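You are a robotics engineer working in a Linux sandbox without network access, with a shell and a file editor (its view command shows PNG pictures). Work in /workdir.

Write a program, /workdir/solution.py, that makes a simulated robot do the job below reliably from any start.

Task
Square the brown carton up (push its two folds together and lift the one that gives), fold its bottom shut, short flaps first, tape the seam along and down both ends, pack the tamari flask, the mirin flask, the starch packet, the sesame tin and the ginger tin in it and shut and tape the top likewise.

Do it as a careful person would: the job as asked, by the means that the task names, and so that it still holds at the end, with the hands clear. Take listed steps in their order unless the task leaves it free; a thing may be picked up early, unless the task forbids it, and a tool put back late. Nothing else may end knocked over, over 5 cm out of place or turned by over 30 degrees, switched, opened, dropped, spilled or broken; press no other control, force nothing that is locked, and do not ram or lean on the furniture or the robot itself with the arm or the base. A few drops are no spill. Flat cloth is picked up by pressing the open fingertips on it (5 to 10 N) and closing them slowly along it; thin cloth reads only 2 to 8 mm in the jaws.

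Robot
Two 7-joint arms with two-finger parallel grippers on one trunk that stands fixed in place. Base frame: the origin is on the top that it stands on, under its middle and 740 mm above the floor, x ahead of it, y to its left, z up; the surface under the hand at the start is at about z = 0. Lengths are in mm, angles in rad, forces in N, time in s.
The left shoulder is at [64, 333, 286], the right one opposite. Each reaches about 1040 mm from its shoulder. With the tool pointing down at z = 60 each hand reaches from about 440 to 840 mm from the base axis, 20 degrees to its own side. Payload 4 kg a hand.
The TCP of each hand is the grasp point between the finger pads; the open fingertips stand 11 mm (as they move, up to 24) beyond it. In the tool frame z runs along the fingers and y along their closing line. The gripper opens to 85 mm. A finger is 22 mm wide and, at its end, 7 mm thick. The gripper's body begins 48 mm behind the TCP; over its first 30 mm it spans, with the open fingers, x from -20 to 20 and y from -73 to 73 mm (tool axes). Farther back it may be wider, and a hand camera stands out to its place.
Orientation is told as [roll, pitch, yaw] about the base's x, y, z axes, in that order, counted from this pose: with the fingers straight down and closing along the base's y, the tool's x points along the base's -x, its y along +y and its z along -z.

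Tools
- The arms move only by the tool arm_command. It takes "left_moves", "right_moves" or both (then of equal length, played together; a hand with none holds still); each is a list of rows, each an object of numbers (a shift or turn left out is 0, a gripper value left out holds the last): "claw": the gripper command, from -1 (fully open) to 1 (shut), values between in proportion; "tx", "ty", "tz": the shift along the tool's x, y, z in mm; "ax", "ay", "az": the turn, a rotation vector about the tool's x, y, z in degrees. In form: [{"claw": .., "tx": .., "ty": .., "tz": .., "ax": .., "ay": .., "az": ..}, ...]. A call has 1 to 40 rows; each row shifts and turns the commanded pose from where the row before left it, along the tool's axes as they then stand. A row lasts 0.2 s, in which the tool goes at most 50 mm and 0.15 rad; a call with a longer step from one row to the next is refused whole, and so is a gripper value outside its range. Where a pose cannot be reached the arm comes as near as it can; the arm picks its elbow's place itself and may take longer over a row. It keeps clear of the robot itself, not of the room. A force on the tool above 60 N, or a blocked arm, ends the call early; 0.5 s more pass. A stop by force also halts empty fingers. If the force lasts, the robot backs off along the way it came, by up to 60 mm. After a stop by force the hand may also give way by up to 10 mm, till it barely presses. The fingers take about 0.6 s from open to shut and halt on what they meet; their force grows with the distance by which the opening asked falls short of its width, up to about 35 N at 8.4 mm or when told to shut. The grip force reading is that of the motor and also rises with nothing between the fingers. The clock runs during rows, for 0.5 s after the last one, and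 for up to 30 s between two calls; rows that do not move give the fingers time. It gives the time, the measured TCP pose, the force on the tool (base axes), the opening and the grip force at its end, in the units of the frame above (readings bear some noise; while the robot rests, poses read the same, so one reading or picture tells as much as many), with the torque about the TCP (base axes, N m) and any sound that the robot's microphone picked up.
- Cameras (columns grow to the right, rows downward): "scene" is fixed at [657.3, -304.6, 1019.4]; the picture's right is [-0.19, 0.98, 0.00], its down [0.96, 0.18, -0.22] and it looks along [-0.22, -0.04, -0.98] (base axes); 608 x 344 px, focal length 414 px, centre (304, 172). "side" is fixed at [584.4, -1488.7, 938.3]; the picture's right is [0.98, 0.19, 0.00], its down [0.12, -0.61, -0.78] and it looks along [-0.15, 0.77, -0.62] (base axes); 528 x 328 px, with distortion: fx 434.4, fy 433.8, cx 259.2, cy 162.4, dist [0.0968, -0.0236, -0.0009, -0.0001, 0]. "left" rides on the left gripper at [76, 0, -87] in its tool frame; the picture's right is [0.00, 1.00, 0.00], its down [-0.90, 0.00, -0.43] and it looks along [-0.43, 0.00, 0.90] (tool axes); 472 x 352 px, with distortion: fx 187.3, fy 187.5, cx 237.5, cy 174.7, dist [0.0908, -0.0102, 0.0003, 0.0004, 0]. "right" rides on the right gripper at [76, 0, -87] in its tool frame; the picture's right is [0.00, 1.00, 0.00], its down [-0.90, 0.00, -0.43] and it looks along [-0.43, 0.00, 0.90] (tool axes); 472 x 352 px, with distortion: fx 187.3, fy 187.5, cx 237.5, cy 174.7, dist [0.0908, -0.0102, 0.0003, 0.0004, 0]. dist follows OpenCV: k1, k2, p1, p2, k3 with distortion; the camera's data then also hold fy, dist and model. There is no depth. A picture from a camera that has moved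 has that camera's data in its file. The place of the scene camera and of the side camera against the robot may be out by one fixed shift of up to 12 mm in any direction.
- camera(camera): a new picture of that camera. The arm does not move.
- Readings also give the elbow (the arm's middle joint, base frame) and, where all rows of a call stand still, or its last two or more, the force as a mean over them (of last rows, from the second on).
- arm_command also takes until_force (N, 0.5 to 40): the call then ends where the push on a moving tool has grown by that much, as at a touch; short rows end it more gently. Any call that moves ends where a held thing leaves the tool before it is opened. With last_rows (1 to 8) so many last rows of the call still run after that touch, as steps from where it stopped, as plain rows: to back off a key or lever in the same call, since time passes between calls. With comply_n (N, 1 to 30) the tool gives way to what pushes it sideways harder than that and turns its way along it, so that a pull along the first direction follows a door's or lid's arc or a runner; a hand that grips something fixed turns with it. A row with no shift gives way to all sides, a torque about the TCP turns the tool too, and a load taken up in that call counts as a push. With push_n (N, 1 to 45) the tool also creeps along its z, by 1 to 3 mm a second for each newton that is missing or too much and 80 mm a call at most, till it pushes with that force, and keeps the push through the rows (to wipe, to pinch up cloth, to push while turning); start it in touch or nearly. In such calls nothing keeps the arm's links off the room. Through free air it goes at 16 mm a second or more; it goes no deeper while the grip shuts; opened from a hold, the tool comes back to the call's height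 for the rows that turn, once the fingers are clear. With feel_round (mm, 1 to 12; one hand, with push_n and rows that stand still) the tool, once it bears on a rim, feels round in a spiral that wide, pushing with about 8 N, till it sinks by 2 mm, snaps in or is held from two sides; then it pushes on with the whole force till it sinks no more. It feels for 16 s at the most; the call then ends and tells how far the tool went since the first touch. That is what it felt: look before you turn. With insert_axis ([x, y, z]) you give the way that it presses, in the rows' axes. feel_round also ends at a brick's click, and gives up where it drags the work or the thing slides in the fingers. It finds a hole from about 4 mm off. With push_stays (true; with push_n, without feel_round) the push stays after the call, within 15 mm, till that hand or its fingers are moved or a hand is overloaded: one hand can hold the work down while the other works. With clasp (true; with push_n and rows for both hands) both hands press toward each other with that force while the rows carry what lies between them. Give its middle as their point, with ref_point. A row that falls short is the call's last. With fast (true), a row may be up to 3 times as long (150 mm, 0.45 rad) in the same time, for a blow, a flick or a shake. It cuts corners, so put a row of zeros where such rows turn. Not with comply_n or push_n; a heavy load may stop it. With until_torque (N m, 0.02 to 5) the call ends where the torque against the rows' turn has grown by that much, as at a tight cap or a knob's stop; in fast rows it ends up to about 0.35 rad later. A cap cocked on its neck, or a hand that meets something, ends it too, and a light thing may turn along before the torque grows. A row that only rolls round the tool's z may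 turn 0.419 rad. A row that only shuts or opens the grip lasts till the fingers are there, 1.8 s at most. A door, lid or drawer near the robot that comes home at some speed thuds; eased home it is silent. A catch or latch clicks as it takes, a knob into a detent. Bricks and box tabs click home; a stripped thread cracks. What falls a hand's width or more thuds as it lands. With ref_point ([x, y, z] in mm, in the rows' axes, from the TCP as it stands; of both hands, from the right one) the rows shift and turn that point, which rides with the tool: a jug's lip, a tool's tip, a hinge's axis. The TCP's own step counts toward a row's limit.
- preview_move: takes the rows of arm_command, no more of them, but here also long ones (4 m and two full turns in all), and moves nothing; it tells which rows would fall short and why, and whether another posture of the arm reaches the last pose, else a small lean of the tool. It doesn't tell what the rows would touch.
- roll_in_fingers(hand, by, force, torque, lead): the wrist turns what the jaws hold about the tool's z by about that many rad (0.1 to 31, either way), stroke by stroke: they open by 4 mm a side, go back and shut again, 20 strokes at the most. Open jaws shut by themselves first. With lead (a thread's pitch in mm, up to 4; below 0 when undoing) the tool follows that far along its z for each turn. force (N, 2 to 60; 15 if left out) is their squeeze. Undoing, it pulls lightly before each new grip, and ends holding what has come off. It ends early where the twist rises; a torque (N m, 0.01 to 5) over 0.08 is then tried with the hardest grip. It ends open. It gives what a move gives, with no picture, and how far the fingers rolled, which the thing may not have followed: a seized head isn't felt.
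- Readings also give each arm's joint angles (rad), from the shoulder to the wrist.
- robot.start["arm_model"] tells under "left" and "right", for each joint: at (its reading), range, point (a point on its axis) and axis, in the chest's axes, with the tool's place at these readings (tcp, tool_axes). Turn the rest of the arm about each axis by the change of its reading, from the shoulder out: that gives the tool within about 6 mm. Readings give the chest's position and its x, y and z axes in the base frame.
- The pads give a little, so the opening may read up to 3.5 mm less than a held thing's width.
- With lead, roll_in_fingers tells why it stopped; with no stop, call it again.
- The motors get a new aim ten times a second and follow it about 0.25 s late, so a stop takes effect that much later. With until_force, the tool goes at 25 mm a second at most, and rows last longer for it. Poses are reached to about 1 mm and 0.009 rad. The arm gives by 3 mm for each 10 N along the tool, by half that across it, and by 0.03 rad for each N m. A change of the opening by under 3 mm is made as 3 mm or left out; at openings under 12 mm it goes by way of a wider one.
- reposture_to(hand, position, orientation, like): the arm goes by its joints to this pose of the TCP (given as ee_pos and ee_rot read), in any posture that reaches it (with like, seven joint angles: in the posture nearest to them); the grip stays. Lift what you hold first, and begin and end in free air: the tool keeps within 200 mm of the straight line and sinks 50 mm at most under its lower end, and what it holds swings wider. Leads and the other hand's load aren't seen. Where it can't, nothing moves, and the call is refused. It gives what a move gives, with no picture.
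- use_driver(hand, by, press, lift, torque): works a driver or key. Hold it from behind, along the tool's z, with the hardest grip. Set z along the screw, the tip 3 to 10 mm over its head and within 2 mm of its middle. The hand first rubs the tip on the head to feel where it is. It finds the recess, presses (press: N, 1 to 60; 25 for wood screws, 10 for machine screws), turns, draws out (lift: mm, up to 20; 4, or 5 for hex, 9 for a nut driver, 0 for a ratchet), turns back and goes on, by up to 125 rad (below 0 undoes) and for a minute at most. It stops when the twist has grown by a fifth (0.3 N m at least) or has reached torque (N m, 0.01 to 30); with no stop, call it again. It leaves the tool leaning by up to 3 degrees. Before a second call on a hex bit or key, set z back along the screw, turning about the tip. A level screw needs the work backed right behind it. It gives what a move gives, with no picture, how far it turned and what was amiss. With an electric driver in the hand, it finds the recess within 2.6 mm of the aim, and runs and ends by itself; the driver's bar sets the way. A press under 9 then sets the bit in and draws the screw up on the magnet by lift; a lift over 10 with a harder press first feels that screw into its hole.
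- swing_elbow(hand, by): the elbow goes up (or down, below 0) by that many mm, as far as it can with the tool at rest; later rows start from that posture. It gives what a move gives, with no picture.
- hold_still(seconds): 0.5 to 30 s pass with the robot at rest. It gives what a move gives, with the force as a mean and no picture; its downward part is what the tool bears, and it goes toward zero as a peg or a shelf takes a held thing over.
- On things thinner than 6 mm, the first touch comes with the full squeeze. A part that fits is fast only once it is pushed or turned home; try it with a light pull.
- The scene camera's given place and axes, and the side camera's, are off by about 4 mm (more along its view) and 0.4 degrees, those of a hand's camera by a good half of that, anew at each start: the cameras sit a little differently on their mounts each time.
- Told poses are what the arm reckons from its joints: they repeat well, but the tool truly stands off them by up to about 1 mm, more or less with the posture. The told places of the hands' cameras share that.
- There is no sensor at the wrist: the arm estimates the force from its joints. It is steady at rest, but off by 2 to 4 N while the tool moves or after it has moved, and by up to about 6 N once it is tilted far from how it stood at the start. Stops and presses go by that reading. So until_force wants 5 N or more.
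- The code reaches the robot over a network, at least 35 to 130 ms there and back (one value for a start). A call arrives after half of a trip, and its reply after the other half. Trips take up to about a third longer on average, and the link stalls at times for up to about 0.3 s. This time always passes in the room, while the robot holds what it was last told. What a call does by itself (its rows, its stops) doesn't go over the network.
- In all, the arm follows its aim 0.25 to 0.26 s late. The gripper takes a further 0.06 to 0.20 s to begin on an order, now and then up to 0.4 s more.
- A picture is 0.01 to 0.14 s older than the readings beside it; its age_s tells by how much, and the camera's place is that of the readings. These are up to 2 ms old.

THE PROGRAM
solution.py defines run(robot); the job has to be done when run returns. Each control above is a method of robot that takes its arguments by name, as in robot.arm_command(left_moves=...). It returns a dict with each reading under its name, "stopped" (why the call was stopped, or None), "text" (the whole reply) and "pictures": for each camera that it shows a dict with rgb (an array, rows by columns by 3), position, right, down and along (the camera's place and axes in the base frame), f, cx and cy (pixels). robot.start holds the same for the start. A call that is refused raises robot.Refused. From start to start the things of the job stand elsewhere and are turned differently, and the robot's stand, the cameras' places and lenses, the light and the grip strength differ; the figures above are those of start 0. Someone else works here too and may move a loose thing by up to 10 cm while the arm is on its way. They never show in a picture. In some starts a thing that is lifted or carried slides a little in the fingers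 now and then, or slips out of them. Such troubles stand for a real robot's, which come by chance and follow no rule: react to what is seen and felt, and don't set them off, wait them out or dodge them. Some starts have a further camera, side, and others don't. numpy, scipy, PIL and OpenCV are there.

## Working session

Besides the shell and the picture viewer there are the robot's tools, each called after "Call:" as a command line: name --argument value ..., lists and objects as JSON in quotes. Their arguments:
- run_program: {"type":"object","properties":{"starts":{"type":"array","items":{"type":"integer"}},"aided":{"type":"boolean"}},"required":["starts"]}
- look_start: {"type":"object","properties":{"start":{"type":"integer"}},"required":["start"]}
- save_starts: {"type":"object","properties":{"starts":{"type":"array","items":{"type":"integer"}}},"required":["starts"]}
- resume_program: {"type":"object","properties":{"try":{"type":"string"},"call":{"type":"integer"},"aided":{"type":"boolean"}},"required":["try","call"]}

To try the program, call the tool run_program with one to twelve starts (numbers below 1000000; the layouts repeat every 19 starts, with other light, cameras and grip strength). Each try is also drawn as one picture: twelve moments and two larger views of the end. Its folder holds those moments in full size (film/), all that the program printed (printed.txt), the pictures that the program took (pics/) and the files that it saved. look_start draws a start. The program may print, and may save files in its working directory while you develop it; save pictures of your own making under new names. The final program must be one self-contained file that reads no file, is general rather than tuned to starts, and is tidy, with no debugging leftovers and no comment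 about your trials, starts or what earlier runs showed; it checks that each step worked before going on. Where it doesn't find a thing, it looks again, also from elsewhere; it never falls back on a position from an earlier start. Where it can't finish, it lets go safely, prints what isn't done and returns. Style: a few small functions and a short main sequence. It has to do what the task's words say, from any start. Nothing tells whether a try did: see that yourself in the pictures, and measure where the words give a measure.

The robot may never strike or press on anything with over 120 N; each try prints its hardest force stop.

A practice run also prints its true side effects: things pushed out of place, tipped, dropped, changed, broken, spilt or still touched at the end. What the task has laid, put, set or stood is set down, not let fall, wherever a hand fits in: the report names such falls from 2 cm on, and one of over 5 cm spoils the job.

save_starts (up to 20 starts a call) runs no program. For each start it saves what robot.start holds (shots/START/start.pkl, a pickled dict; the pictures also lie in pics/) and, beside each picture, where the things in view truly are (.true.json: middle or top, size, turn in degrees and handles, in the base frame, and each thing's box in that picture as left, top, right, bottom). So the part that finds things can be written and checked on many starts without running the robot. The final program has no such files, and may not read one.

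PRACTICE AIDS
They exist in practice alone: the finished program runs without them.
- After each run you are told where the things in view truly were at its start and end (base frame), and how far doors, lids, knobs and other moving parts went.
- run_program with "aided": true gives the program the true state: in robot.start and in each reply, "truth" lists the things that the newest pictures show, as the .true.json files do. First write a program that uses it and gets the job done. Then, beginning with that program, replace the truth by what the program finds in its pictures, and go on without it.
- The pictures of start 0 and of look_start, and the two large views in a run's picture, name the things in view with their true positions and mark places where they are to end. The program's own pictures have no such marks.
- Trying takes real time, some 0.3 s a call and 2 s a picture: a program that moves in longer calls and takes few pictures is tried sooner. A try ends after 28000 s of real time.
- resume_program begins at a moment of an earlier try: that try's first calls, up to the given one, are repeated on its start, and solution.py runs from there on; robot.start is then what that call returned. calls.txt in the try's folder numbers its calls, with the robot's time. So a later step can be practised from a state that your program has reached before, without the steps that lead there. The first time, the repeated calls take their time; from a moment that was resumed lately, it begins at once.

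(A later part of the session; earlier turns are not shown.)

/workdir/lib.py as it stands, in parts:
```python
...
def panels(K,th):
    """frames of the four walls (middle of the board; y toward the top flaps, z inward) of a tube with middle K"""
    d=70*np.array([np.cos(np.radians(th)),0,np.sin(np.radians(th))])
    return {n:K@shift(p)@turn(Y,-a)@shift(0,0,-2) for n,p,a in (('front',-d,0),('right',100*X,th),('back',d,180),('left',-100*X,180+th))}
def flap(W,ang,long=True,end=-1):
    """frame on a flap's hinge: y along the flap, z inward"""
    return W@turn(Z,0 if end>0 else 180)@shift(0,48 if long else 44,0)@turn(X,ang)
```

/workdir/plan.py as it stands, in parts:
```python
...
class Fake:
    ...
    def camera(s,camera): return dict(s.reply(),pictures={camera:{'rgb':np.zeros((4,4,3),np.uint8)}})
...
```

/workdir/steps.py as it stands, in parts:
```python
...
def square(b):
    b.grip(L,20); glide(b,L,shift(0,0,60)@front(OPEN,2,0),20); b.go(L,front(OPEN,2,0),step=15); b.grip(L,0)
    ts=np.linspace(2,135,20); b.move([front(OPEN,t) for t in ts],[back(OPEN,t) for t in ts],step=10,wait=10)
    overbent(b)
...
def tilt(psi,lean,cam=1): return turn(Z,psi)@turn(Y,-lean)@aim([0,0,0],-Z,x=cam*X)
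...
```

```bash
mkdir -p /workdir/src /workdir/old; cd /workdir; mv t[1-6].py old/; cat > src/a_base.py <<'E'
"""Square up a flat carton, tape its bottom, pack five goods into it and tape its top.

Lengths are in mm and angles in degrees; poses are 4 x 4 matrices in the table frame, which is
the base frame turned so that x runs along the table and y toward the wall.
"""
from collections import namedtuple

import cv2
import numpy as np
from scipy.spatial.transform import Rotation

L, R = HANDS = 'left', 'right'
X, Y, Z = np.eye(3)
inv = np.linalg.inv


class Trouble(Exception):
    """A step did not go as planned."""


def check(good, complaint):
    if not good:
        raise Trouble(complaint)


# ---------------------------------------------------------------- geometry

def sin(degrees):
    return np.sin(np.radians(degrees))


def cos(degrees):
    return np.cos(np.radians(degrees))


def unit(vector):
    return np.asarray(vector, float) / np.linalg.norm(vector)


def pose(point, axes=np.eye(3)):
    frame = np.eye(4)
    frame[:3, :3], frame[:3, 3] = axes, point
    return frame


def shift(*offset):
    return pose(np.ravel(offset))


def turn(axis, degrees):
    return pose(0, Rotation.from_rotvec(axis * np.radians(degrees)).as_matrix())


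def spot(x, y, yaw, z=0):
    return shift(x, y, z) @ turn(Z, yaw)


def aim(point, z, x=None, y=None):
    """The frame at a point with this z axis and its x (or y) axis near the one given."""
    z = unit(z)
    x = np.cross(y, z) if x is None else np.asarray(x, float)
    x = unit(x - z * (x @ z))
    return pose(point, np.column_stack([x, np.cross(z, x), z]))


def at(frame, points):
    return np.asarray(points, float) @ frame[:3, :3].T + frame[:3, 3]


def raised(frame, height):
    return shift(0, 0, height) @ frame


def backed(tool, distance):
    return tool @ shift(0, 0, -distance)


def rotation_between(a, b):
    return Rotation.from_matrix(a[:3, :3].T @ b[:3, :3]).as_rotvec()


def blend(a, b, share):
    part = Rotation.from_rotvec(rotation_between(a, b) * share).as_matrix()
    return pose(a[:3, 3] + share * (b[:3, 3] - a[:3, 3]), a[:3, :3] @ part)


def gap(a, b):
    """Distance and angle between two poses."""
    return np.linalg.norm(a[:3, 3] - b[:3, 3]), np.degrees(np.linalg.norm(rotation_between(a, b)))


def near(a, b, distance, angle):
    return np.all(np.less(gap(a, b), (distance, angle)))


# ---------------------------------------------------------------- arms and hands

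BASE = turn(Z, 45)
DOWN = aim(0, -Z, x=X)
CAMERA = aim([76, 0, -87], [-.431, 0, .902], x=Y)
SHOULDER = {L: at(BASE, [60, 330, 286]), R: at(BASE, [60, -330, 286])}
UPPER_ARM, FOREARM, WRIST = 421, 314.4, 309.5
JOINT_RANGE = np.array([3.05, 2.2, 3.05, 2.53, 3.05, 2.04, 3.05])


def tip(width):
    """How far the fingertips stand beyond the TCP at this opening."""
    return 24 - 57 * (1 - np.sqrt(1 - ((width / 2 - 5) / 57) ** 2))


def lean(toward_x, toward_y, spin):
    """Fingers down with the camera at heading spin, and the wrist leaning toward +x and +y."""
    return turn(X, -toward_y) @ turn(Y, toward_x) @ turn(Z, spin) @ DOWN


def slant(heading, angle, spin=0):
    """Fingers slanting toward a heading; the camera is on that side, or spin from it."""
    return turn(Z, heading) @ turn(Y, -angle) @ turn(Z, spin) @ DOWN


def touch(frame, attitude, point, normal=Z, width=0):
    """The tool pose whose fingertips lie against the plane through a point of the frame."""
    across = np.abs(normal @ attitude[:3, :3])
    stand_off = 10 * across[0] + (width / 2 + 6) * across[1]
    return backed(frame @ shift(point + normal * stand_off) @ attitude, tip(width))


def watch(eye, target, top, tilt):
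    """The tool pose whose camera sees the target tilt degrees above the picture's middle."""
    view = aim(eye, np.subtract(target, eye), y=-np.asarray(top, float))
    return view @ turn(X, -tilt) @ inv(CAMERA)


def limbs(hand, tool, swivel=0):
    """Elbow and wrist, from the shoulder, with the elbow swivelled out of its highest place."""
    wrist = at(tool, [0, 0, -WRIST]) - SHOULDER[hand]
    span, along = np.clip(np.linalg.norm(wrist), 110, 735), unit(wrist)
    up = unit(Z - along * along[2])
    foot = (UPPER_ARM ** 2 - FOREARM ** 2 + span ** 2) / (2 * span)
    outward = up * cos(swivel) + np.cross(along, up) * sin(swivel)
    return foot * along + np.sqrt(UPPER_ARM ** 2 - foot ** 2) * outward, wrist


def posture(hand, tool, swivel=0):
    """The joint angles (rad) that put the tool there with the elbow up."""
    elbow, wrist = (point @ BASE[:3, :3] for point in limbs(hand, tool, swivel))
    q1, q2 = np.arctan2(elbow[1], elbow[0]), np.arccos(elbow[2] / UPPER_ARM)
    if elbow[:2] @ wrist[:2] < 0:
        q1, q2 = q1 - np.copysign(np.pi, q1), -q2
    upper = Rotation.from_euler('ZY', [q1, q2]).as_matrix()
    forearm = unit(wrist - elbow) @ upper
    q3, q4 = np.arctan2(forearm[1], forearm[0]), np.arccos(forearm[2])
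    lower = upper @ Rotation.from_euler('ZY', [q3, q4]).as_matrix()
    rest = lower.T @ (inv(BASE) @ tool @ turn(Z, 180))[:3, :3]
    q5, q6, q7 = Rotation.from_matrix(rest).as_euler('ZYZ')
    side = 1 if hand == L else -1
    return np.array([-side * q1, q2, side * q3, q4, side * q5, q6, side * q7])


def reaches(hand, *tools):
    """Whether the arm takes all these poses with some play left in its joints."""
    return all(np.linalg.norm(limbs(hand, tool)[1]) < 725
               and np.all(np.abs(posture(hand, tool)) < JOINT_RANGE - .06) for tool in tools)


def hand_balls(tool, width):
    """Centres and radii of balls that fill the hand."""
    end = tip(width)
    finger = [(x, width / 2 + 3.5, end - z, 4.5) for x in (-6, 6) for z in (4, 12, 20)]
    finger += [(x, width / 2 + 8, end - 32, 8) for x in (-6, 6)]
    finger += [(0, width / 2 + 12, end - 48, 14), (0, width / 5 + 40, -58, 16),
               (0, width / 8 + 46, -74, 17), (55, 25, -175, 20)]
    body = [(0, 0, -68, 21), (76, 0, -97, 24), (50, 0, -115, 14), (-52, 0, -118, 24)]
    body += [(0, 0, -z, 42) for z in range(100, 320, 35)]
    balls = np.vstack([finger, np.multiply(finger, [1, -1, 1, 1]), body])
    return at(tool, balls[:, :3]), balls[:, 3]


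def clearance(hand, tool, width, blocks):
    """The hand's distance from its own arm and from blocks, each a frame on the table and a size."""
    centres, radii = hand_balls(tool, width)
    elbow = limbs(hand, tool)[0]
    arm = SHOULDER[hand] + np.vstack([np.linspace(-250 * Z, 0, 6), np.linspace(0, .8 * elbow, 8)])
    distances = [np.linalg.norm(centres[:, None] - arm, axis=2).min(axis=1) - 65]
    for frame, size in blocks:
        half = np.divide(size, 2)
        outside = np.abs(at(inv(frame), centres) - half * Z) - half
        distances.append(np.linalg.norm(np.maximum(outside, 0), axis=1))
    return (np.array(distances) - radii).min()


class Bot:
    """The robot, steered by poses in the table frame."""

    def __init__(self, robot):
        self.robot, self.state = robot, robot.start
        self.goal = {hand: self.tool(hand) for hand in HANDS}
        self.carrying = None

    def tool(self, hand):
        axes = Rotation.from_euler('xyz', self.state[hand + '_ee_rot']).as_matrix()
        return BASE @ pose(self.state[hand + '_ee_pos'], axes) @ turn(Y, 180)

    def force(self, hand):
        return BASE[:3, :3] @ self.state[hand + '_force']

    def width(self, hand):
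        return self.state[hand + '_gripper_width']

    def call(self, control, **arguments):
        """Use a control, and tell what stopped it short, if anything."""
        try:
            self.state = getattr(self.robot, control)(**arguments)
        except self.robot.Refused as refusal:
            raise Trouble(f'a move was refused: {refusal}')
        stop = self.state['stopped'] or ('out of reach' in self.state['text'] and 'out of reach')
        if stop or 'push_n' in arguments:
            self.goal.update({hand: self.tool(hand) for hand in HANDS
                              if self.state['stopped'] or hand + '_moves' in arguments})
        return stop

    def move(self, left=None, right=None, jaws=None, step=45, swing=8, wait=0, **options):
        """Play a pose or a list of poses on each hand; jaws holds new openings by hand."""
        paths = {hand: list(np.reshape(path, (-1, 4, 4)))
                 for hand, path in zip(HANDS, (left, right)) if path is not None}
        tracks = {hand: [self.goal[hand]] for hand in paths}
        for stations in zip(*paths.values()):
            legs = [(track, track[-1], end) for track, end in zip(tracks.values(), stations)]
            count = max(int(max(np.divide(gap(a, b), (step, swing))) + .999) for _, a, b in legs)
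            for track, a, b in legs:
                track += [blend(a, b, share) for share in np.linspace(0, 1, max(count, 1) + 1)[1:]]
        for track in tracks.values():
            track += [track[-1]] * wait
        for first in range(0, len(track) - 1, 40):
            parts = {hand: track[first:first + 41] for hand, track in tracks.items()}
            self.goal.update({hand: part[-1] for hand, part in parts.items()})
            moves = {hand + '_moves': rows(part, (jaws or {}).get(hand)) for hand, part in parts.items()}
            stop = self.call('arm_command', **moves, **options)
            if stop and 'left the tool' in stop and not self.carrying:
                return self.move(**{hand: path[-1] for hand, path in paths.items()},
                                 jaws=jaws, step=step, **options)
            check(not stop, stop)

    def go(self, hand, path, width=None, **options):
        self.move(**{hand: path}, jaws={hand: width}, **options)

    def grip(self, hand, width):
        self.go(hand, self.goal[hand], width)

    def grip_both(self, left, right):
        self.move(self.goal[L], self.goal[R], {L: left, R: right}, wait=3)

    def travel(self, hand, tool, swivel=0):
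        """Go through free air by the joints, into the elbow-up posture."""
        if near(self.goal[hand], tool, .1, .1):
            return
        target = inv(BASE) @ tool @ turn(Y, 180)
        self.goal[hand] = tool
        stop = self.call('reposture_to', hand=hand, position=target[:3, 3].tolist(),
                         orientation=Rotation.from_matrix(target[:3, :3]).as_euler('xyz').tolist(),
                         like=posture(hand, tool, swivel).tolist())
        check(not stop, stop)

    def look(self, camera):
        return View(self.robot.camera(camera=camera)['pictures'][camera], camera)


def rows(track, width):
    """The arm_command rows that lead along a list of poses."""
    result = []
    for a, b in zip(track, track[1:]):
        step = *(inv(a) @ b)[:3, 3], *np.degrees(rotation_between(a, b))
        result.append(dict(zip(('tx', 'ty', 'tz', 'ax', 'ay', 'az'), map(float, step))))
    if width is not None:
        result[0]['claw'] = float(np.clip(1 - 2 * width / 85, -1, 1))
    return result

E
cat > src/b_vision.py <<'E'

# ---------------------------------------------------------------- seeing

Box = namedtuple('Box', 'frame flaps')


class View:
    def __init__(self, picture, camera):
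        self.picture = picture

E
cat > src/c_steps.py <<'E'

# ---------------------------------------------------------------- finding things

OPENING, WORK, LANDING = spot(230, 225, 105), spot(250, 145, 120), spot(265, 160, 85)
LOOKOUT = {L: watch([130, 340, 430], [235, 150, 90], -Z, 10),
           R: watch([430, 60, 430], [235, 150, 90], -Z, 10)}
SURVEYS = [watch([x, y, 470], [x, y + 20, 0], Y, 15) for x, y in ((740, -50), (560, -50), (900, -70))]
REST = shift(-30, 270, 400) @ lean(0, 0, 90)


def survey(bot, names):
    """Where these things lie on the table."""
    found = {}
    bot.grip(R, 85)
    for station in SURVEYS:
        bot.travel(R, station)
        views = [bot.look(R), bot.look('scene')]
        found = {**search_table(views, [name for name in names if name not in found]), **found}
        if len(found) == len(names):
            return found
    raise Trouble('cannot find the ' + ', the '.join(name for name in names if name not in found))


def close_in(bot, name, frame, hover):
    """Bring the right hand to hover(frame) until its camera finds the thing where it is expected."""
    for _ in range(4):
        bot.travel(R, hover(frame))
        seen = locate(bot.look(R), name, frame)
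        if seen is not None and near(seen, frame, 15, 10):
            return seen
        frame = survey(bot, [name])[name] if seen is None else seen
    raise Trouble(f'cannot make out the {name} from close by')


def find_box(bot, expected, top, flaps, hands=HANDS):
    """The standing carton and the angles of its upper flaps, seen by the hands that are free."""
    for rise in (0, 70):
        for hand in hands:
            bot.grip(hand, 85)
            bot.travel(hand, raised(LOOKOUT[hand], rise))
        box = locate_box([bot.look(hand) for hand in hands], expected, top, flaps)
        if box:
            return box
    raise Trouble('cannot find the standing carton')


# ---------------------------------------------------------------- squaring up
# The flat carton's frame lies under its middle, y pointing from the bottom flaps to the top flaps.
# The standing carton's frame lies under its middle, x along the seam.

UPSIDE_DOWN, UPRIGHT = 169, 100  # heights of the standing carton's upper folds


def pinch(hinge, along=0, slope=0):
    """The tool pose that pinches a flap; the hinge's y axis runs out along the flap."""
    return hinge @ shift(along, 55, 0) @ turn(Z, slope) @ aim(0, -Y, x=X)


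def lying_flap(flat, angle):
    """Hinge of the flat carton's upper long bottom flap."""
    return flat @ shift(70, -48, 11) @ turn(X, 180 - angle)


def standing_flap(frame, side, corner, angle):
    """Hinge of a long bottom flap when the carton stands on its top flaps, opened to a corner angle."""
    middle = side * (70 * np.array([cos(corner), sin(corner), 0]) + 2 * Y) + UPSIDE_DOWN * Z
    return frame @ shift(middle) @ turn(Z, 90 - 90 * side) @ turn(X, 90 - angle)


def raise_flap(bot):
    """Hold the flat carton down with one finger and bend a bottom flap up with the other."""
    def straddle(flat, roll, width, press):
        for x in (60, 35, 10, -10):
            def tool(roll):
                return flat @ shift(x, -40, 13 - press) @ turn(X, -roll) @ aim([0, -width / 2, tip(width)], -Z, x=X)
            if reaches(R, raised(tool(-5), 60), tool(55), backed(tool(55), 30)) or x < 0:
                return tool(roll)

    flat = survey(bot, ['carton'])['carton']
    flat = close_in(bot, 'carton', flat, lambda f: toward_shoulder(raised(straddle(f, -5, 85, 0), 130)))
    bot.go(R, [straddle(flat, -5, 85, -5), straddle(flat, -5, 85, 6)], step=20)
    bot.go(R, straddle(flat, -5, 78, 6), 74, wait=2)
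    for roll, width in ((25, 72), (42, 70), (55, 68)):
        end = straddle(flat, roll, width + 4, 6)
        bot.go(R, [blend(bot.goal[R], end, .5), end], width, swing=4)
    bot.go(R, straddle(flat, 55, 85, 0), 85, wait=3)
    bot.go(R, [backed(bot.goal[R], 30), toward_shoulder(raised(straddle(flat, 30, 85, 0), 130))])
    return flat


def toward_shoulder(tool):
    """The pose, drawn in toward the right shoulder as far as the arm's reach asks."""
    wrist = limbs(R, tool)[1]
    return shift(-unit(wrist) * max(0, np.linalg.norm(wrist) - 715)) @ tool


def take_carton(bot, flat):
    """Pinch the raised flap; gives the hand's pose against the flap's hinge."""
    def steps(angle, along, slope):
        grasp = pinch(lying_flap(flat, angle), along, slope)
        return backed(grasp, 45), grasp

    choices = [(angle, along, slope) for angle in (30, 40, 50, 62)
               for slope in (0, 15, 28) for along in (0, -40, -75)]
    choice = next((c for c in choices if reaches(R, *steps(*c))), None)
    check(choice, 'the carton lies out of reach')
    before, grasp = steps(*choice)
    bot.grip(R, min(85, 144 * sin(choice[0] - 26) + 18))
    bot.travel(R, toward_shoulder(raised(before, 70)))
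    bot.go(R, before)
    bot.go(R, grasp, step=15)
    bot.grip(R, 0)
    check(2 < bot.width(R) < 6, 'the flap is not between the fingers')
    bot.carrying = 'carton'
    return pinch(np.eye(4), *choice[1:])


def stand_carton(bot, grasp):
    """Carry the flat carton over the goods and stand it on its top flaps in front of both arms."""
    hinge = standing_flap(OPENING, -1, 2, 28)
    way = [spot(x, y, yaw, 255) @ turn(X, 90) @ grasp
           for x, y, yaw in ((680, -120, -10), (490, 20, -35), (330, 150, -65))]
    bot.go(R, [toward_shoulder(raised(bot.goal[R], height)) for height in (60, 150, 250)])
    bot.go(R, way + [raised(hinge @ grasp, 60)])
    bot.go(R, hinge @ grasp, step=15)
    check(bot.width(R) > 2, 'the carton slipped out of the fingers')
    bot.carrying = None
    bot.grip(R, 13)
    bot.go(R, pinch(hinge), step=10, swing=4)
    bot.grip(R, 0)
    check(2 < bot.width(R) < 6, 'the flap is not between the fingers')


def unfold(bot):
    """Bring the two folds together until the corners are overbent, so that they stay square."""
    def hands(stations):
        return ([pinch(standing_flap(frame, 1, corner, 3), -70) for frame, corner in stations],
                [pinch(standing_flap(frame, -1, corner, 28)) for frame, corner in stations])

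    grasp = pinch(standing_flap(OPENING, 1, 2, 0), -70)
    bot.grip(L, 20)
    bot.travel(L, raised(grasp, 60))
    bot.go(L, grasp, step=15)
    bot.grip(L, 0)
    check(2 < bot.width(L) < 6, 'the second flap is not between the fingers')
    bot.move(*hands([(OPENING, corner) for corner in np.linspace(2, 135, 20)]), step=10, wait=10)
    bot.move(*hands([(OPENING, corner) for corner in np.linspace(135, 90, 8)]), step=10)
    bot.move(*hands([(raised(blend(OPENING, WORK, share), 4 * sin(180 * share)), 90)
                     for share in np.linspace(0, 1, 6)]), step=10)
    bot.grip_both(20, 20)
    bot.move(backed(bot.goal[L], 70), backed(bot.goal[R], 70), step=20)


def square_up(bot):
    bot.travel(L, REST)
    stand_carton(bot, take_carton(bot, raise_flap(bot)))
    unfold(bot)
    return find_box(bot, WORK, UPSIDE_DOWN, (0, 0, 0, -26))


# ---------------------------------------------------------------- folding the flaps
# Flap angles count inward from upright and are listed for the sides +x, -x, +y and -y.

HOLDING = slant(302, 26, 180)  # the left hand's attitude on the shut flaps


def fold_short_flaps(bot, box, top):
    """Overbend both short flaps at once, so that they stay nearly shut and the carton in place."""
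    path = ((-28, 91, 0), (-28, 48, 0), (10, 46, .3), (35, 28, .7), (50, 1, 1), (52, -37, 1), (50, 1, 1), (50, 101, 1))
    left, right = ([touch(box.frame, lean(x * share, y * share, spin), [side * (102 - inward), 0, top + z], 0 * Z)
                    for inward, z, share in path] for side, x, y, spin in ((1, 0, 25, 0), (-1, -8, -20, 180)))
    bot.grip_both(0, 0)
    bot.travel(R, right[0])
    bot.travel(L, left[0], swivel=15)
    bot.move(left[1:5], right[1:5], step=12, wait=2)
    bot.move(left[5], right[5], step=8, wait=10)
    bot.move(left[6:], right[6:], step=20)
    box = find_box(bot, box.frame, top, (70, 70, *box.flaps[2:]))
    check(min(box.flaps[:2]) > 45, 'a short flap did not fold')
    return box


def on_flap(frame, top, side, attitude, x, angle, radius, off=0):
    """Fingertips against the outside of a long flap, at a radius from its fold."""
    normal = np.array([0, side * cos(angle), sin(angle)])
    point = np.array([x, side * (72 - radius * sin(angle)), top - 2 + radius * cos(angle)])
    return touch(frame, attitude, point + (2 + off) * normal, normal)


def fold_long_flaps(bot, box, top):
    """Fold the long flaps over the short ones, and leave the left hand holding both down."""
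    def left(angle, radius, off=0):
        return on_flap(box.frame, top, 1, HOLDING, -30, angle, radius, off)

    def right(angle, radius, off=0):
        return on_flap(box.frame, top, -1, slant(38, 33), 25, angle, radius, off)

    def on_short_flaps(z):
        return touch(box.frame, slant(90, 15), [0, -38, top + z], width=85)

    first, second = box.flaps[2:]
    bot.grip_both(0, 85)
    bot.travel(L, left(first, 105, 4))
    bot.travel(R, on_short_flaps(100))
    bot.move([left(first, 60, 12)] * 2, [on_short_flaps(23), on_short_flaps(-14)], step=20)
    bot.go(L, [left(angle, 55 - angle / 6) for angle in np.linspace(first, 30, 6)], step=8, wait=2)
    bot.go(L, [left(angle, 55 - angle / 6) for angle in range(40, 91, 10)] + [left(90, 40, -4)], step=12, wait=2)
    bot.go(R, [on_short_flaps(18), on_short_flaps(100)], 85, step=20)
    bot.go(R, right(second, 105, 14), 0)
    sweep = [right(angle, 52 - angle / 20) for angle in np.linspace(second, 90, 12)]
    bot.go(R, [right(second, 55, 12), *sweep, right(90, 47, -4)], step=12, wait=2)
    bot.go(L, touch(box.frame, HOLDING, [-55, 0, top + 1], width=65), 65, step=8, wait=2)
    bot.go(L, touch(box.frame, HOLDING, [-55, 0, top - 5], width=65), step=8, wait=2)
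    bot.go(R, touch(box.frame, slant(38, 33), [40, -45, top + 110]))
    box = find_box(bot, box.frame, top, (90, 90, 90, 90), hands=[R])
    check(min(box.flaps[2:]) > 75, 'a long flap is not shut')
    return box


# ---------------------------------------------------------------- taping
# The gun's frame lies in its middle, x from the handle to the roller, z along the roll's axle.

ROLLER = np.array([142, -50.5, 0])
GUN_GRASP = shift(-55, -17, -3.5) @ turn(Y, -39) @ DOWN
GUN_REACH = 950
GUN_AIRBORNE = spot(800, -20, 90, 200) @ GUN_GRASP
TAIL = 46  # how far the tape runs down each end


def slide_gun(bot, gun, goal):
    """Press two fingertips on the roll and slide the gun over the table."""
    def on_roll(frame, z):
        return touch(frame, slant(-90, 48), [38, -12, 25 + z], width=70)

    gun = close_in(bot, 'tape gun', gun, lambda frame: toward_shoulder(on_roll(frame, 130)))
    bot.go(R, on_roll(gun, 15), 70)
    bot.go(R, on_roll(gun, -4), step=6, wait=2)
    bot.go(R, on_roll(goal, -4), step=15, wait=2)
    bot.go(R, toward_shoulder(on_roll(goal, 130)), 85)
    seen = locate(bot.look(R), 'tape gun', goal)
    check(seen is not None and near(seen, goal, 25, 15), 'the tape gun did not slide into place')
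    return seen


def fetch_gun(bot):
    """Take the gun by its handle; gives the place that it was taken from."""
    gun = survey(bot, ['tape gun'])['tape gun']
    if bot.gun_home is None:
        bot.gun_home = gun
    if not reaches(R, gun @ GUN_GRASP, backed(gun @ GUN_GRASP, 60)):
        gun = slide_gun(bot, gun, spot(GUN_REACH, gun[1, 3], 90, gun[2, 3]))
    gun = close_in(bot, 'tape gun', gun, lambda frame: toward_shoulder(raised(backed(frame @ GUN_GRASP, 60), 70)))
    bot.go(R, backed(gun @ GUN_GRASP, 60), 55)
    bot.go(R, gun @ GUN_GRASP, step=10)
    bot.grip(R, 0)
    check(18 < bot.width(R) < 27, 'the handle of the tape gun is not between the fingers')
    bot.carrying = 'tape gun'
    bot.go(R, raised(bot.goal[R], 20), step=10)
    bot.go(R, GUN_AIRBORNE)
    return gun


def stow_gun(bot, gun):
    over_goods = pose([520, 40, 300], blend(bot.goal[R], GUN_AIRBORNE, .4)[:3, :3])
    bot.go(R, [over_goods, GUN_AIRBORNE])
    grasp = gun @ gun_grasp(bot.look(R), bot.tool(R))
    bot.go(R, raised(grasp, 25))
    bot.go(R, grasp, step=5)
    bot.carrying = None
    bot.grip(R, 55)
    bot.go(R, [backed(grasp, 60), toward_shoulder(raised(backed(grasp, 60), 120))])


def run_tape(bot, frame, top):
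    """Roll the tape up the far end, along the seam and down the near end, and cut it off."""
    def tool(x, z, slope):
        """The roller's middle at x and z from the middle of the top, the handle raised by slope."""
        return frame @ shift(x, 0, top + z) @ turn(Y, slope) @ aim(0, -Y, x=X) @ shift(-ROLLER) @ grasp

    def roll(*stations, step=5, **options):
        path = []
        for a, b in zip(stations, stations[1:]):
            count = int(max(np.hypot(b[0] - a[0], b[1] - a[1]) / step, abs(b[2] - a[2]) / 2)) + 1
            path += [tool(*station) for station in np.linspace(a, b, count + 1)[1:]]
        bot.go(R, path, **options)

    def hold(x, y, z):
        return touch(frame, HOLDING, [x, y, top + z], width=85)

    grasp = GUN_GRASP
    ready = tool(125, 60, 80)
    bot.go(R, [pose([420, 120, 380], blend(bot.goal[R], ready, .7)[:3, :3]), ready])
    grasp = gun_grasp(bot.look(R), bot.tool(R))
    roll((125, 60, 80), (127, 30, 82), (127, -TAIL, 82), step=20)
    roll((127, -TAIL, 82), (101, -TAIL, 82), step=3, wait=2)
    roll((101, -TAIL, 82), (101, -5, 82), (98, 3, 82), (60, 2, 80))
    bot.go(L, [hold(-55, 0, 30), hold(40, 105, 70)], 85)
    roll((60, 2, 80), (-15, -1, 55), (-90, -4, 30.5))
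    bot.go(L, [hold(45, 0, 30), hold(45, 0, -6)], step=15)
    roll((-90, -4, 30.5), (-105, -3, 30), (-112, -3, 30), (-117, -8, 30), (-117, -16, 30), step=3)
    press = dict(push_n=7, insert_axis=(frame[:3, 0] @ bot.goal[R][:3, :3]).tolist())
    bot.go(R, bot.goal[R], wait=4, **press)
    bot.go(R, raised(bot.goal[R], 16 - TAIL), step=4, **press)
    x, _, z = at(inv(frame) @ bot.goal[R] @ inv(grasp), ROLLER) - top * Z
    roll((x, z, 30), (x, z, 54))
    roll((x, z, 54), (x - 40, z, 54), (-170, 60, 50), step=20)
    bot.go(L, hold(45, 40, 150), 85)


def seal(bot, box, top):
    """Fold the upper flaps, short ones first, and tape the seam."""
    box = fold_long_flaps(bot, fold_short_flaps(bot, box, top), top)
    gun = fetch_gun(bot)
    run_tape(bot, box.frame, top)
    stow_gun(bot, gun)
    box = find_box(bot, box.frame, top, (90, 90, 90, 90))
    bot.travel(R, box.frame @ watch([-205, -80, top + 130], [-100, 0, top - 30], -Z, 15))
    check(is_taped([bot.look(hand) for hand in HANDS], box, top), 'the tape does not hold the seam')
    return box


def return_gun(bot):
    gun = survey(bot, ['tape gun'])['tape gun']
    if not near(gun, bot.gun_home, 20, 15):
        slide_gun(bot, gun, bot.gun_home)


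# ---------------------------------------------------------------- turning over and packing

Good = namedtuple('Good', 'size slot attitude')
GOODS = {'tamari flask': Good((108, 33, 33), (72, -8, 8), lean(-25, 0, 90)),
         'mirin flask': Good((108, 33, 33), (31, -8, 8), lean(0, 0, 90)),
         'starch packet': Good((75, 45, 36), (-63, -8, 8), lean(25, 0, 90)),
         'sesame tin': Good((45, 45, 38), (-19, 33, 4), lean(0, -20, 0)),
         'ginger tin': Good((43, 43, 40), (-19, -33, 4), lean(0, 20, 0))}


def turn_over(bot, box):
    """Clasp the carton between the left fingertips and the open right hand, and roll it over them."""
    def hands(middle, left_lean, right_lean, roll, off):
        edge = np.sign(90 - right_lean) * 10 * (1 - sin(right_lean))
        return (touch(middle, lean(-20, left_lean, 90), [0, 74 + off, -10 * sin(left_lean)], Y),
                touch(middle @ turn(Y, roll), lean(0, -right_lean, 90), [0, -74 - off, edge], -Y, 60))

    def follow(*stations, off=-4, **options):
        path = [stations[0]]
        for a, b in zip(stations, stations[1:]):
            change = np.subtract(b[1:], a[1:])
            count = int(max(gap(a[0], b[0])[0] / 25, *np.abs(change) / 5)) + 1
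            path += [(blend(a[0], b[0], share), *a[1:] + share * change) for share in np.linspace(0, 1, count + 1)[1:]]
        bot.move(*zip(*[hands(*station, off) for station in path]), **options)

    start, aloft, end = raised(box.frame, 89), spot(295, 110, 68, 205), raised(LANDING, 80)
    bot.grip_both(0, 60)
    for hand, tool, height in zip(HANDS, hands(start, 20, 17, 0, 15), (110, 150)):
        bot.travel(hand, raised(tool, height))
    follow((start, 20, 17, 0), off=15)
    follow((start, 20, 17, 0), step=4, wait=2)
    follow((start, 20, 17, 0), (raised(start, 60), 20, 17, 0), (blend(raised(start, 110), aloft, .7), 22, 30, 0),
           (aloft, 34, 65, 25))
    follow((aloft, 34, 65, 25), (aloft, 34, 90, 90), (aloft, 34, 115, 155))
    follow((aloft, 34, 115, 155), (blend(aloft, end, .3), 26, 140, 180), (raised(end, 15), 20, 155, 180))
    follow((end, 20, 155, 180), step=4, wait=1)
    follow((end, 20, 155, 180), off=20, step=10)
    follow((raised(end, 130), 20, 155, 180), off=20)
    return find_box(bot, LANDING, UPRIGHT, (0, 0, 0, 0))


def shove(bot, box, goal, top=UPRIGHT):
    """Slide the open carton over the table by its short flaps."""
    def hands(frame, z):
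        return [touch(frame, lean(0, 0, 180 + 90 * side), [102 * side, 0, top + z]) for side in (1, -1)]

    if near(box.frame, goal, 12, 4):
        return box
    bot.grip_both(40, 40)
    for hand, tool in zip((R, L), hands(box.frame, 100)[::-1]):
        bot.travel(hand, tool)
    bot.move(*hands(box.frame, 30), step=20)
    bot.grip_both(0, 0)
    bot.move(*zip(*[hands(blend(box.frame, goal, share), 32) for share in np.linspace(0, 1, 8)]), step=12, wait=2)
    bot.move(*hands(goal, 30), {L: 25, R: 25}, wait=2)
    bot.move(*hands(goal, 100))
    return find_box(bot, goal, top, box.flaps)


def bend_long_flaps(bot, path, **options):
    """Lead the fingertips of both hands along mirrored paths at the long flaps."""
    left, right = ([touch(frame, lean(-12 * (side > 0), 11 * side, 90 + 90 * side), point * [1, side, 1], normal * [1, side, 1])
                    for frame, point, normal in path] for side in (1, -1))
    bot.grip_both(0, 0)
    bot.travel(R, right[0])
    bot.travel(L, left[0])
    bot.move(left[1:-2], right[1:-2], step=12, wait=5)
    bot.move(left[-2:], right[-2:], step=20)


def splay(bot, box):
    """Bend the long flaps outward, out of the packing hand's way."""
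    def inside(angle, radius, off=2):
        normal = np.array([0, -cos(angle), sin(angle)])
        return box.frame, np.array([0, 72 + radius * sin(angle), 98 + radius * cos(angle)]) + off * normal, normal

    angles = [*range(0, 106, 7), 105, 105, 105, *range(91, 48, -14)]
    bend_long_flaps(bot, [inside(0, 110, 8), inside(0, 52, 8), *[inside(a, 52) for a in angles],
                          inside(35, 52), inside(35, 130)])
    box = find_box(bot, box.frame, UPRIGHT, (*box.flaps[:2], -54, -54))
    check(max(box.flaps[2:]) < -35, 'the long flaps did not stay open')
    return box


def unsplay(bot, box):
    """Stand the long flaps up again."""
    def outside(angle, off=0, up=0):
        return box.frame, np.array([0, 74 + 72 * sin(angle) + off, 80 + 72 * cos(angle) + up]), Y

    bend_long_flaps(bot, [outside(62, 14, 90), outside(62, 14), *[outside(a) for a in np.linspace(62, 0, 10)],
                          outside(0, 15), outside(0, 15, 60)])
    return find_box(bot, box.frame, UPRIGHT, (*box.flaps[:2], -16, -16))


def choose_grasp(name, frame, blocks):
    """The most upright grasp across a good that the arm reaches and that keeps clear of the blocks."""
    length, width, height = GOODS[name].size
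    choices = []
    for yaw in range(0, 360, 180 if length > width else 30):
        for pitch in (0, 8, -8, 16, -16, 24, -24, 32, -32):
            tool = backed(frame @ spot(0, 0, yaw, height - 18) @ turn(Y, pitch) @ DOWN, tip(width))
            if reaches(R, tool, backed(tool, 50), raised(tool, 110)):
                room = clearance(R, tool, width + 20, blocks)
                choices.append((abs(pitch) / 8 + max(0, 10 - room) / 3 + abs(posture(R, tool)[6]) / 10, tool))
    check(choices, f'the {name} lies out of reach')
    return min(choices, key=lambda choice: choice[0])[1]


def pick(bot, name, things, box):
    blocks = [(frame, GOODS[other].size) for other, frame in things.items() if other != name]
    blocks.append((box.frame, (218, 282, 150)))
    width = GOODS[name].size[1]
    frame = close_in(bot, name, things[name], lambda f: raised(choose_grasp(name, f, blocks), 110))
    grasp = choose_grasp(name, frame, blocks)
    bot.go(R, backed(grasp, 50), width + 20)
    bot.go(R, grasp, step=15)
    bot.grip(R, 0)
    check(abs(bot.width(R) - width) < 6, f'the {name} is not between the fingers')
    bot.carrying = name
    bot.go(R, raised(grasp, 210))


def put(bot, name, box):
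    """Lower the good onto its slot, the hand leaning away from the nearest wall."""
    def tool(frame):
        slope = gap(pose(0), aim(0, -attitude[:3, 2], x=X))[1]
        middle = np.add(slot, [0, 0, height / 2 * cos(slope) + width / 2 * sin(slope)])
        return backed(frame @ shift(middle) @ attitude, height / 2 - 18 + tip(width))

    (_, width, height), slot, attitude = GOODS[name]
    bot.travel(R, backed(tool(box.frame), 215))
    box = locate_box([bot.look(hand) for hand in HANDS], box.frame, UPRIGHT, box.flaps) or box
    check(bot.width(R) > width - 6, f'the {name} slipped out of the fingers')
    bot.go(R, [backed(tool(box.frame), 200), backed(tool(box.frame), 25)], step=25)
    bot.go(R, tool(box.frame), step=5, wait=2)
    bot.carrying = None
    bot.grip(R, width + 7)
    bot.go(R, backed(bot.goal[R], 30), step=8)
    bot.go(R, backed(bot.goal[R], 170))
    check(is_inside(bot.look(R), name, box), f'the {name} is not in the carton')
    return box


def pack(bot, box):
    things = survey(bot, list(GOODS))
    nearest = min(frame[0, 3] for frame in things.values())
    box = splay(bot, shove(bot, box, spot(np.clip(nearest - 210, 185, 265), 175, 85)))
    bot.travel(L, REST)
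    for name in GOODS:
        things = survey(bot, list(things))
        pick(bot, name, things, box)
        box = put(bot, name, box)
        del things[name]
    return shove(bot, unsplay(bot, find_box(bot, box.frame, UPRIGHT, box.flaps)), WORK)


def run(robot):
    bot = Bot(robot)
    bot.gun_home = None
    box = square_up(bot)
    box = seal(bot, box, UPSIDE_DOWN)
    box = turn_over(bot, box)
    box = pack(bot, box)
    seal(bot, box, UPRIGHT)
    return_gun(bot)
E
cat > build.sh <<'E'
cd /workdir; cat src/a_base.py src/b_vision.py src/c_steps.py > prog.py
E
sh build.sh; python - <<'E'
import prog as P, steps as S, numpy as np
B=P.BASE
def d(a,b): print(np.round(P.gap(a,B@b),2),end=' ')
for F,F2 in ((P.OPENING,S.OPEN),):
    for c in (2,60,90,135):
        d(P.pinch(P.standing_flap(F,1,c,3),-70),S.front(F2,c)); d(P.pinch(P.standing_flap(F,-1,c,28)),S.back(F2,c)); print()
C=S.TABLE@S.shift(700,0,0)
d(P.pinch(P.lying_flap(B@C,30),-20,15),S.pinch(S.flap(S.panels(C@S.shift(0,0,6.5),2)['back'],-30),-20,55,15))
for h in P.HANDS:
    d(P.LOOKOUT[h],S.VIEW[h]); print(P.posture(h,P.LOOKOUT[h],15).round(2)-S.srs(h,S.VIEW[h],np.radians(15)).round(2))
d(P.spot(1,2,-10,255)@P.turn(P.X,90)@P.pinch(np.eye(4)),S.TABLE@S.shift(1,2,310)@S.turn(S.Z,-10)@S.aim([0,0,0],-S.Z,x=S.X))
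d(P.HOLDING,S.TABLE@S.tilt(302,26,-1)); d(P.lean(10,20,30),S.TABLE@S.ori(10,20,30)); d(P.GUN_GRASP,S.TABLE@S.GH)
print([P.reaches('right',s) for s in P.SURVEYS])
E
```

```text
[0. 0.] [0. 0.] 
[0. 0.] [0. 0.] 
[0. 0.] [0. 0.] 
[0. 0.] [0. 0.] 
[0.1 0. ] [0. 0.] [0. 0. 0. 0. 0. 0. 0.]
[0. 0.] [0. 0. 0. 0. 0. 0. 0.]
[0. 0.] [0. 0.] [0. 0.] [0. 0.] [True, True, False]
```

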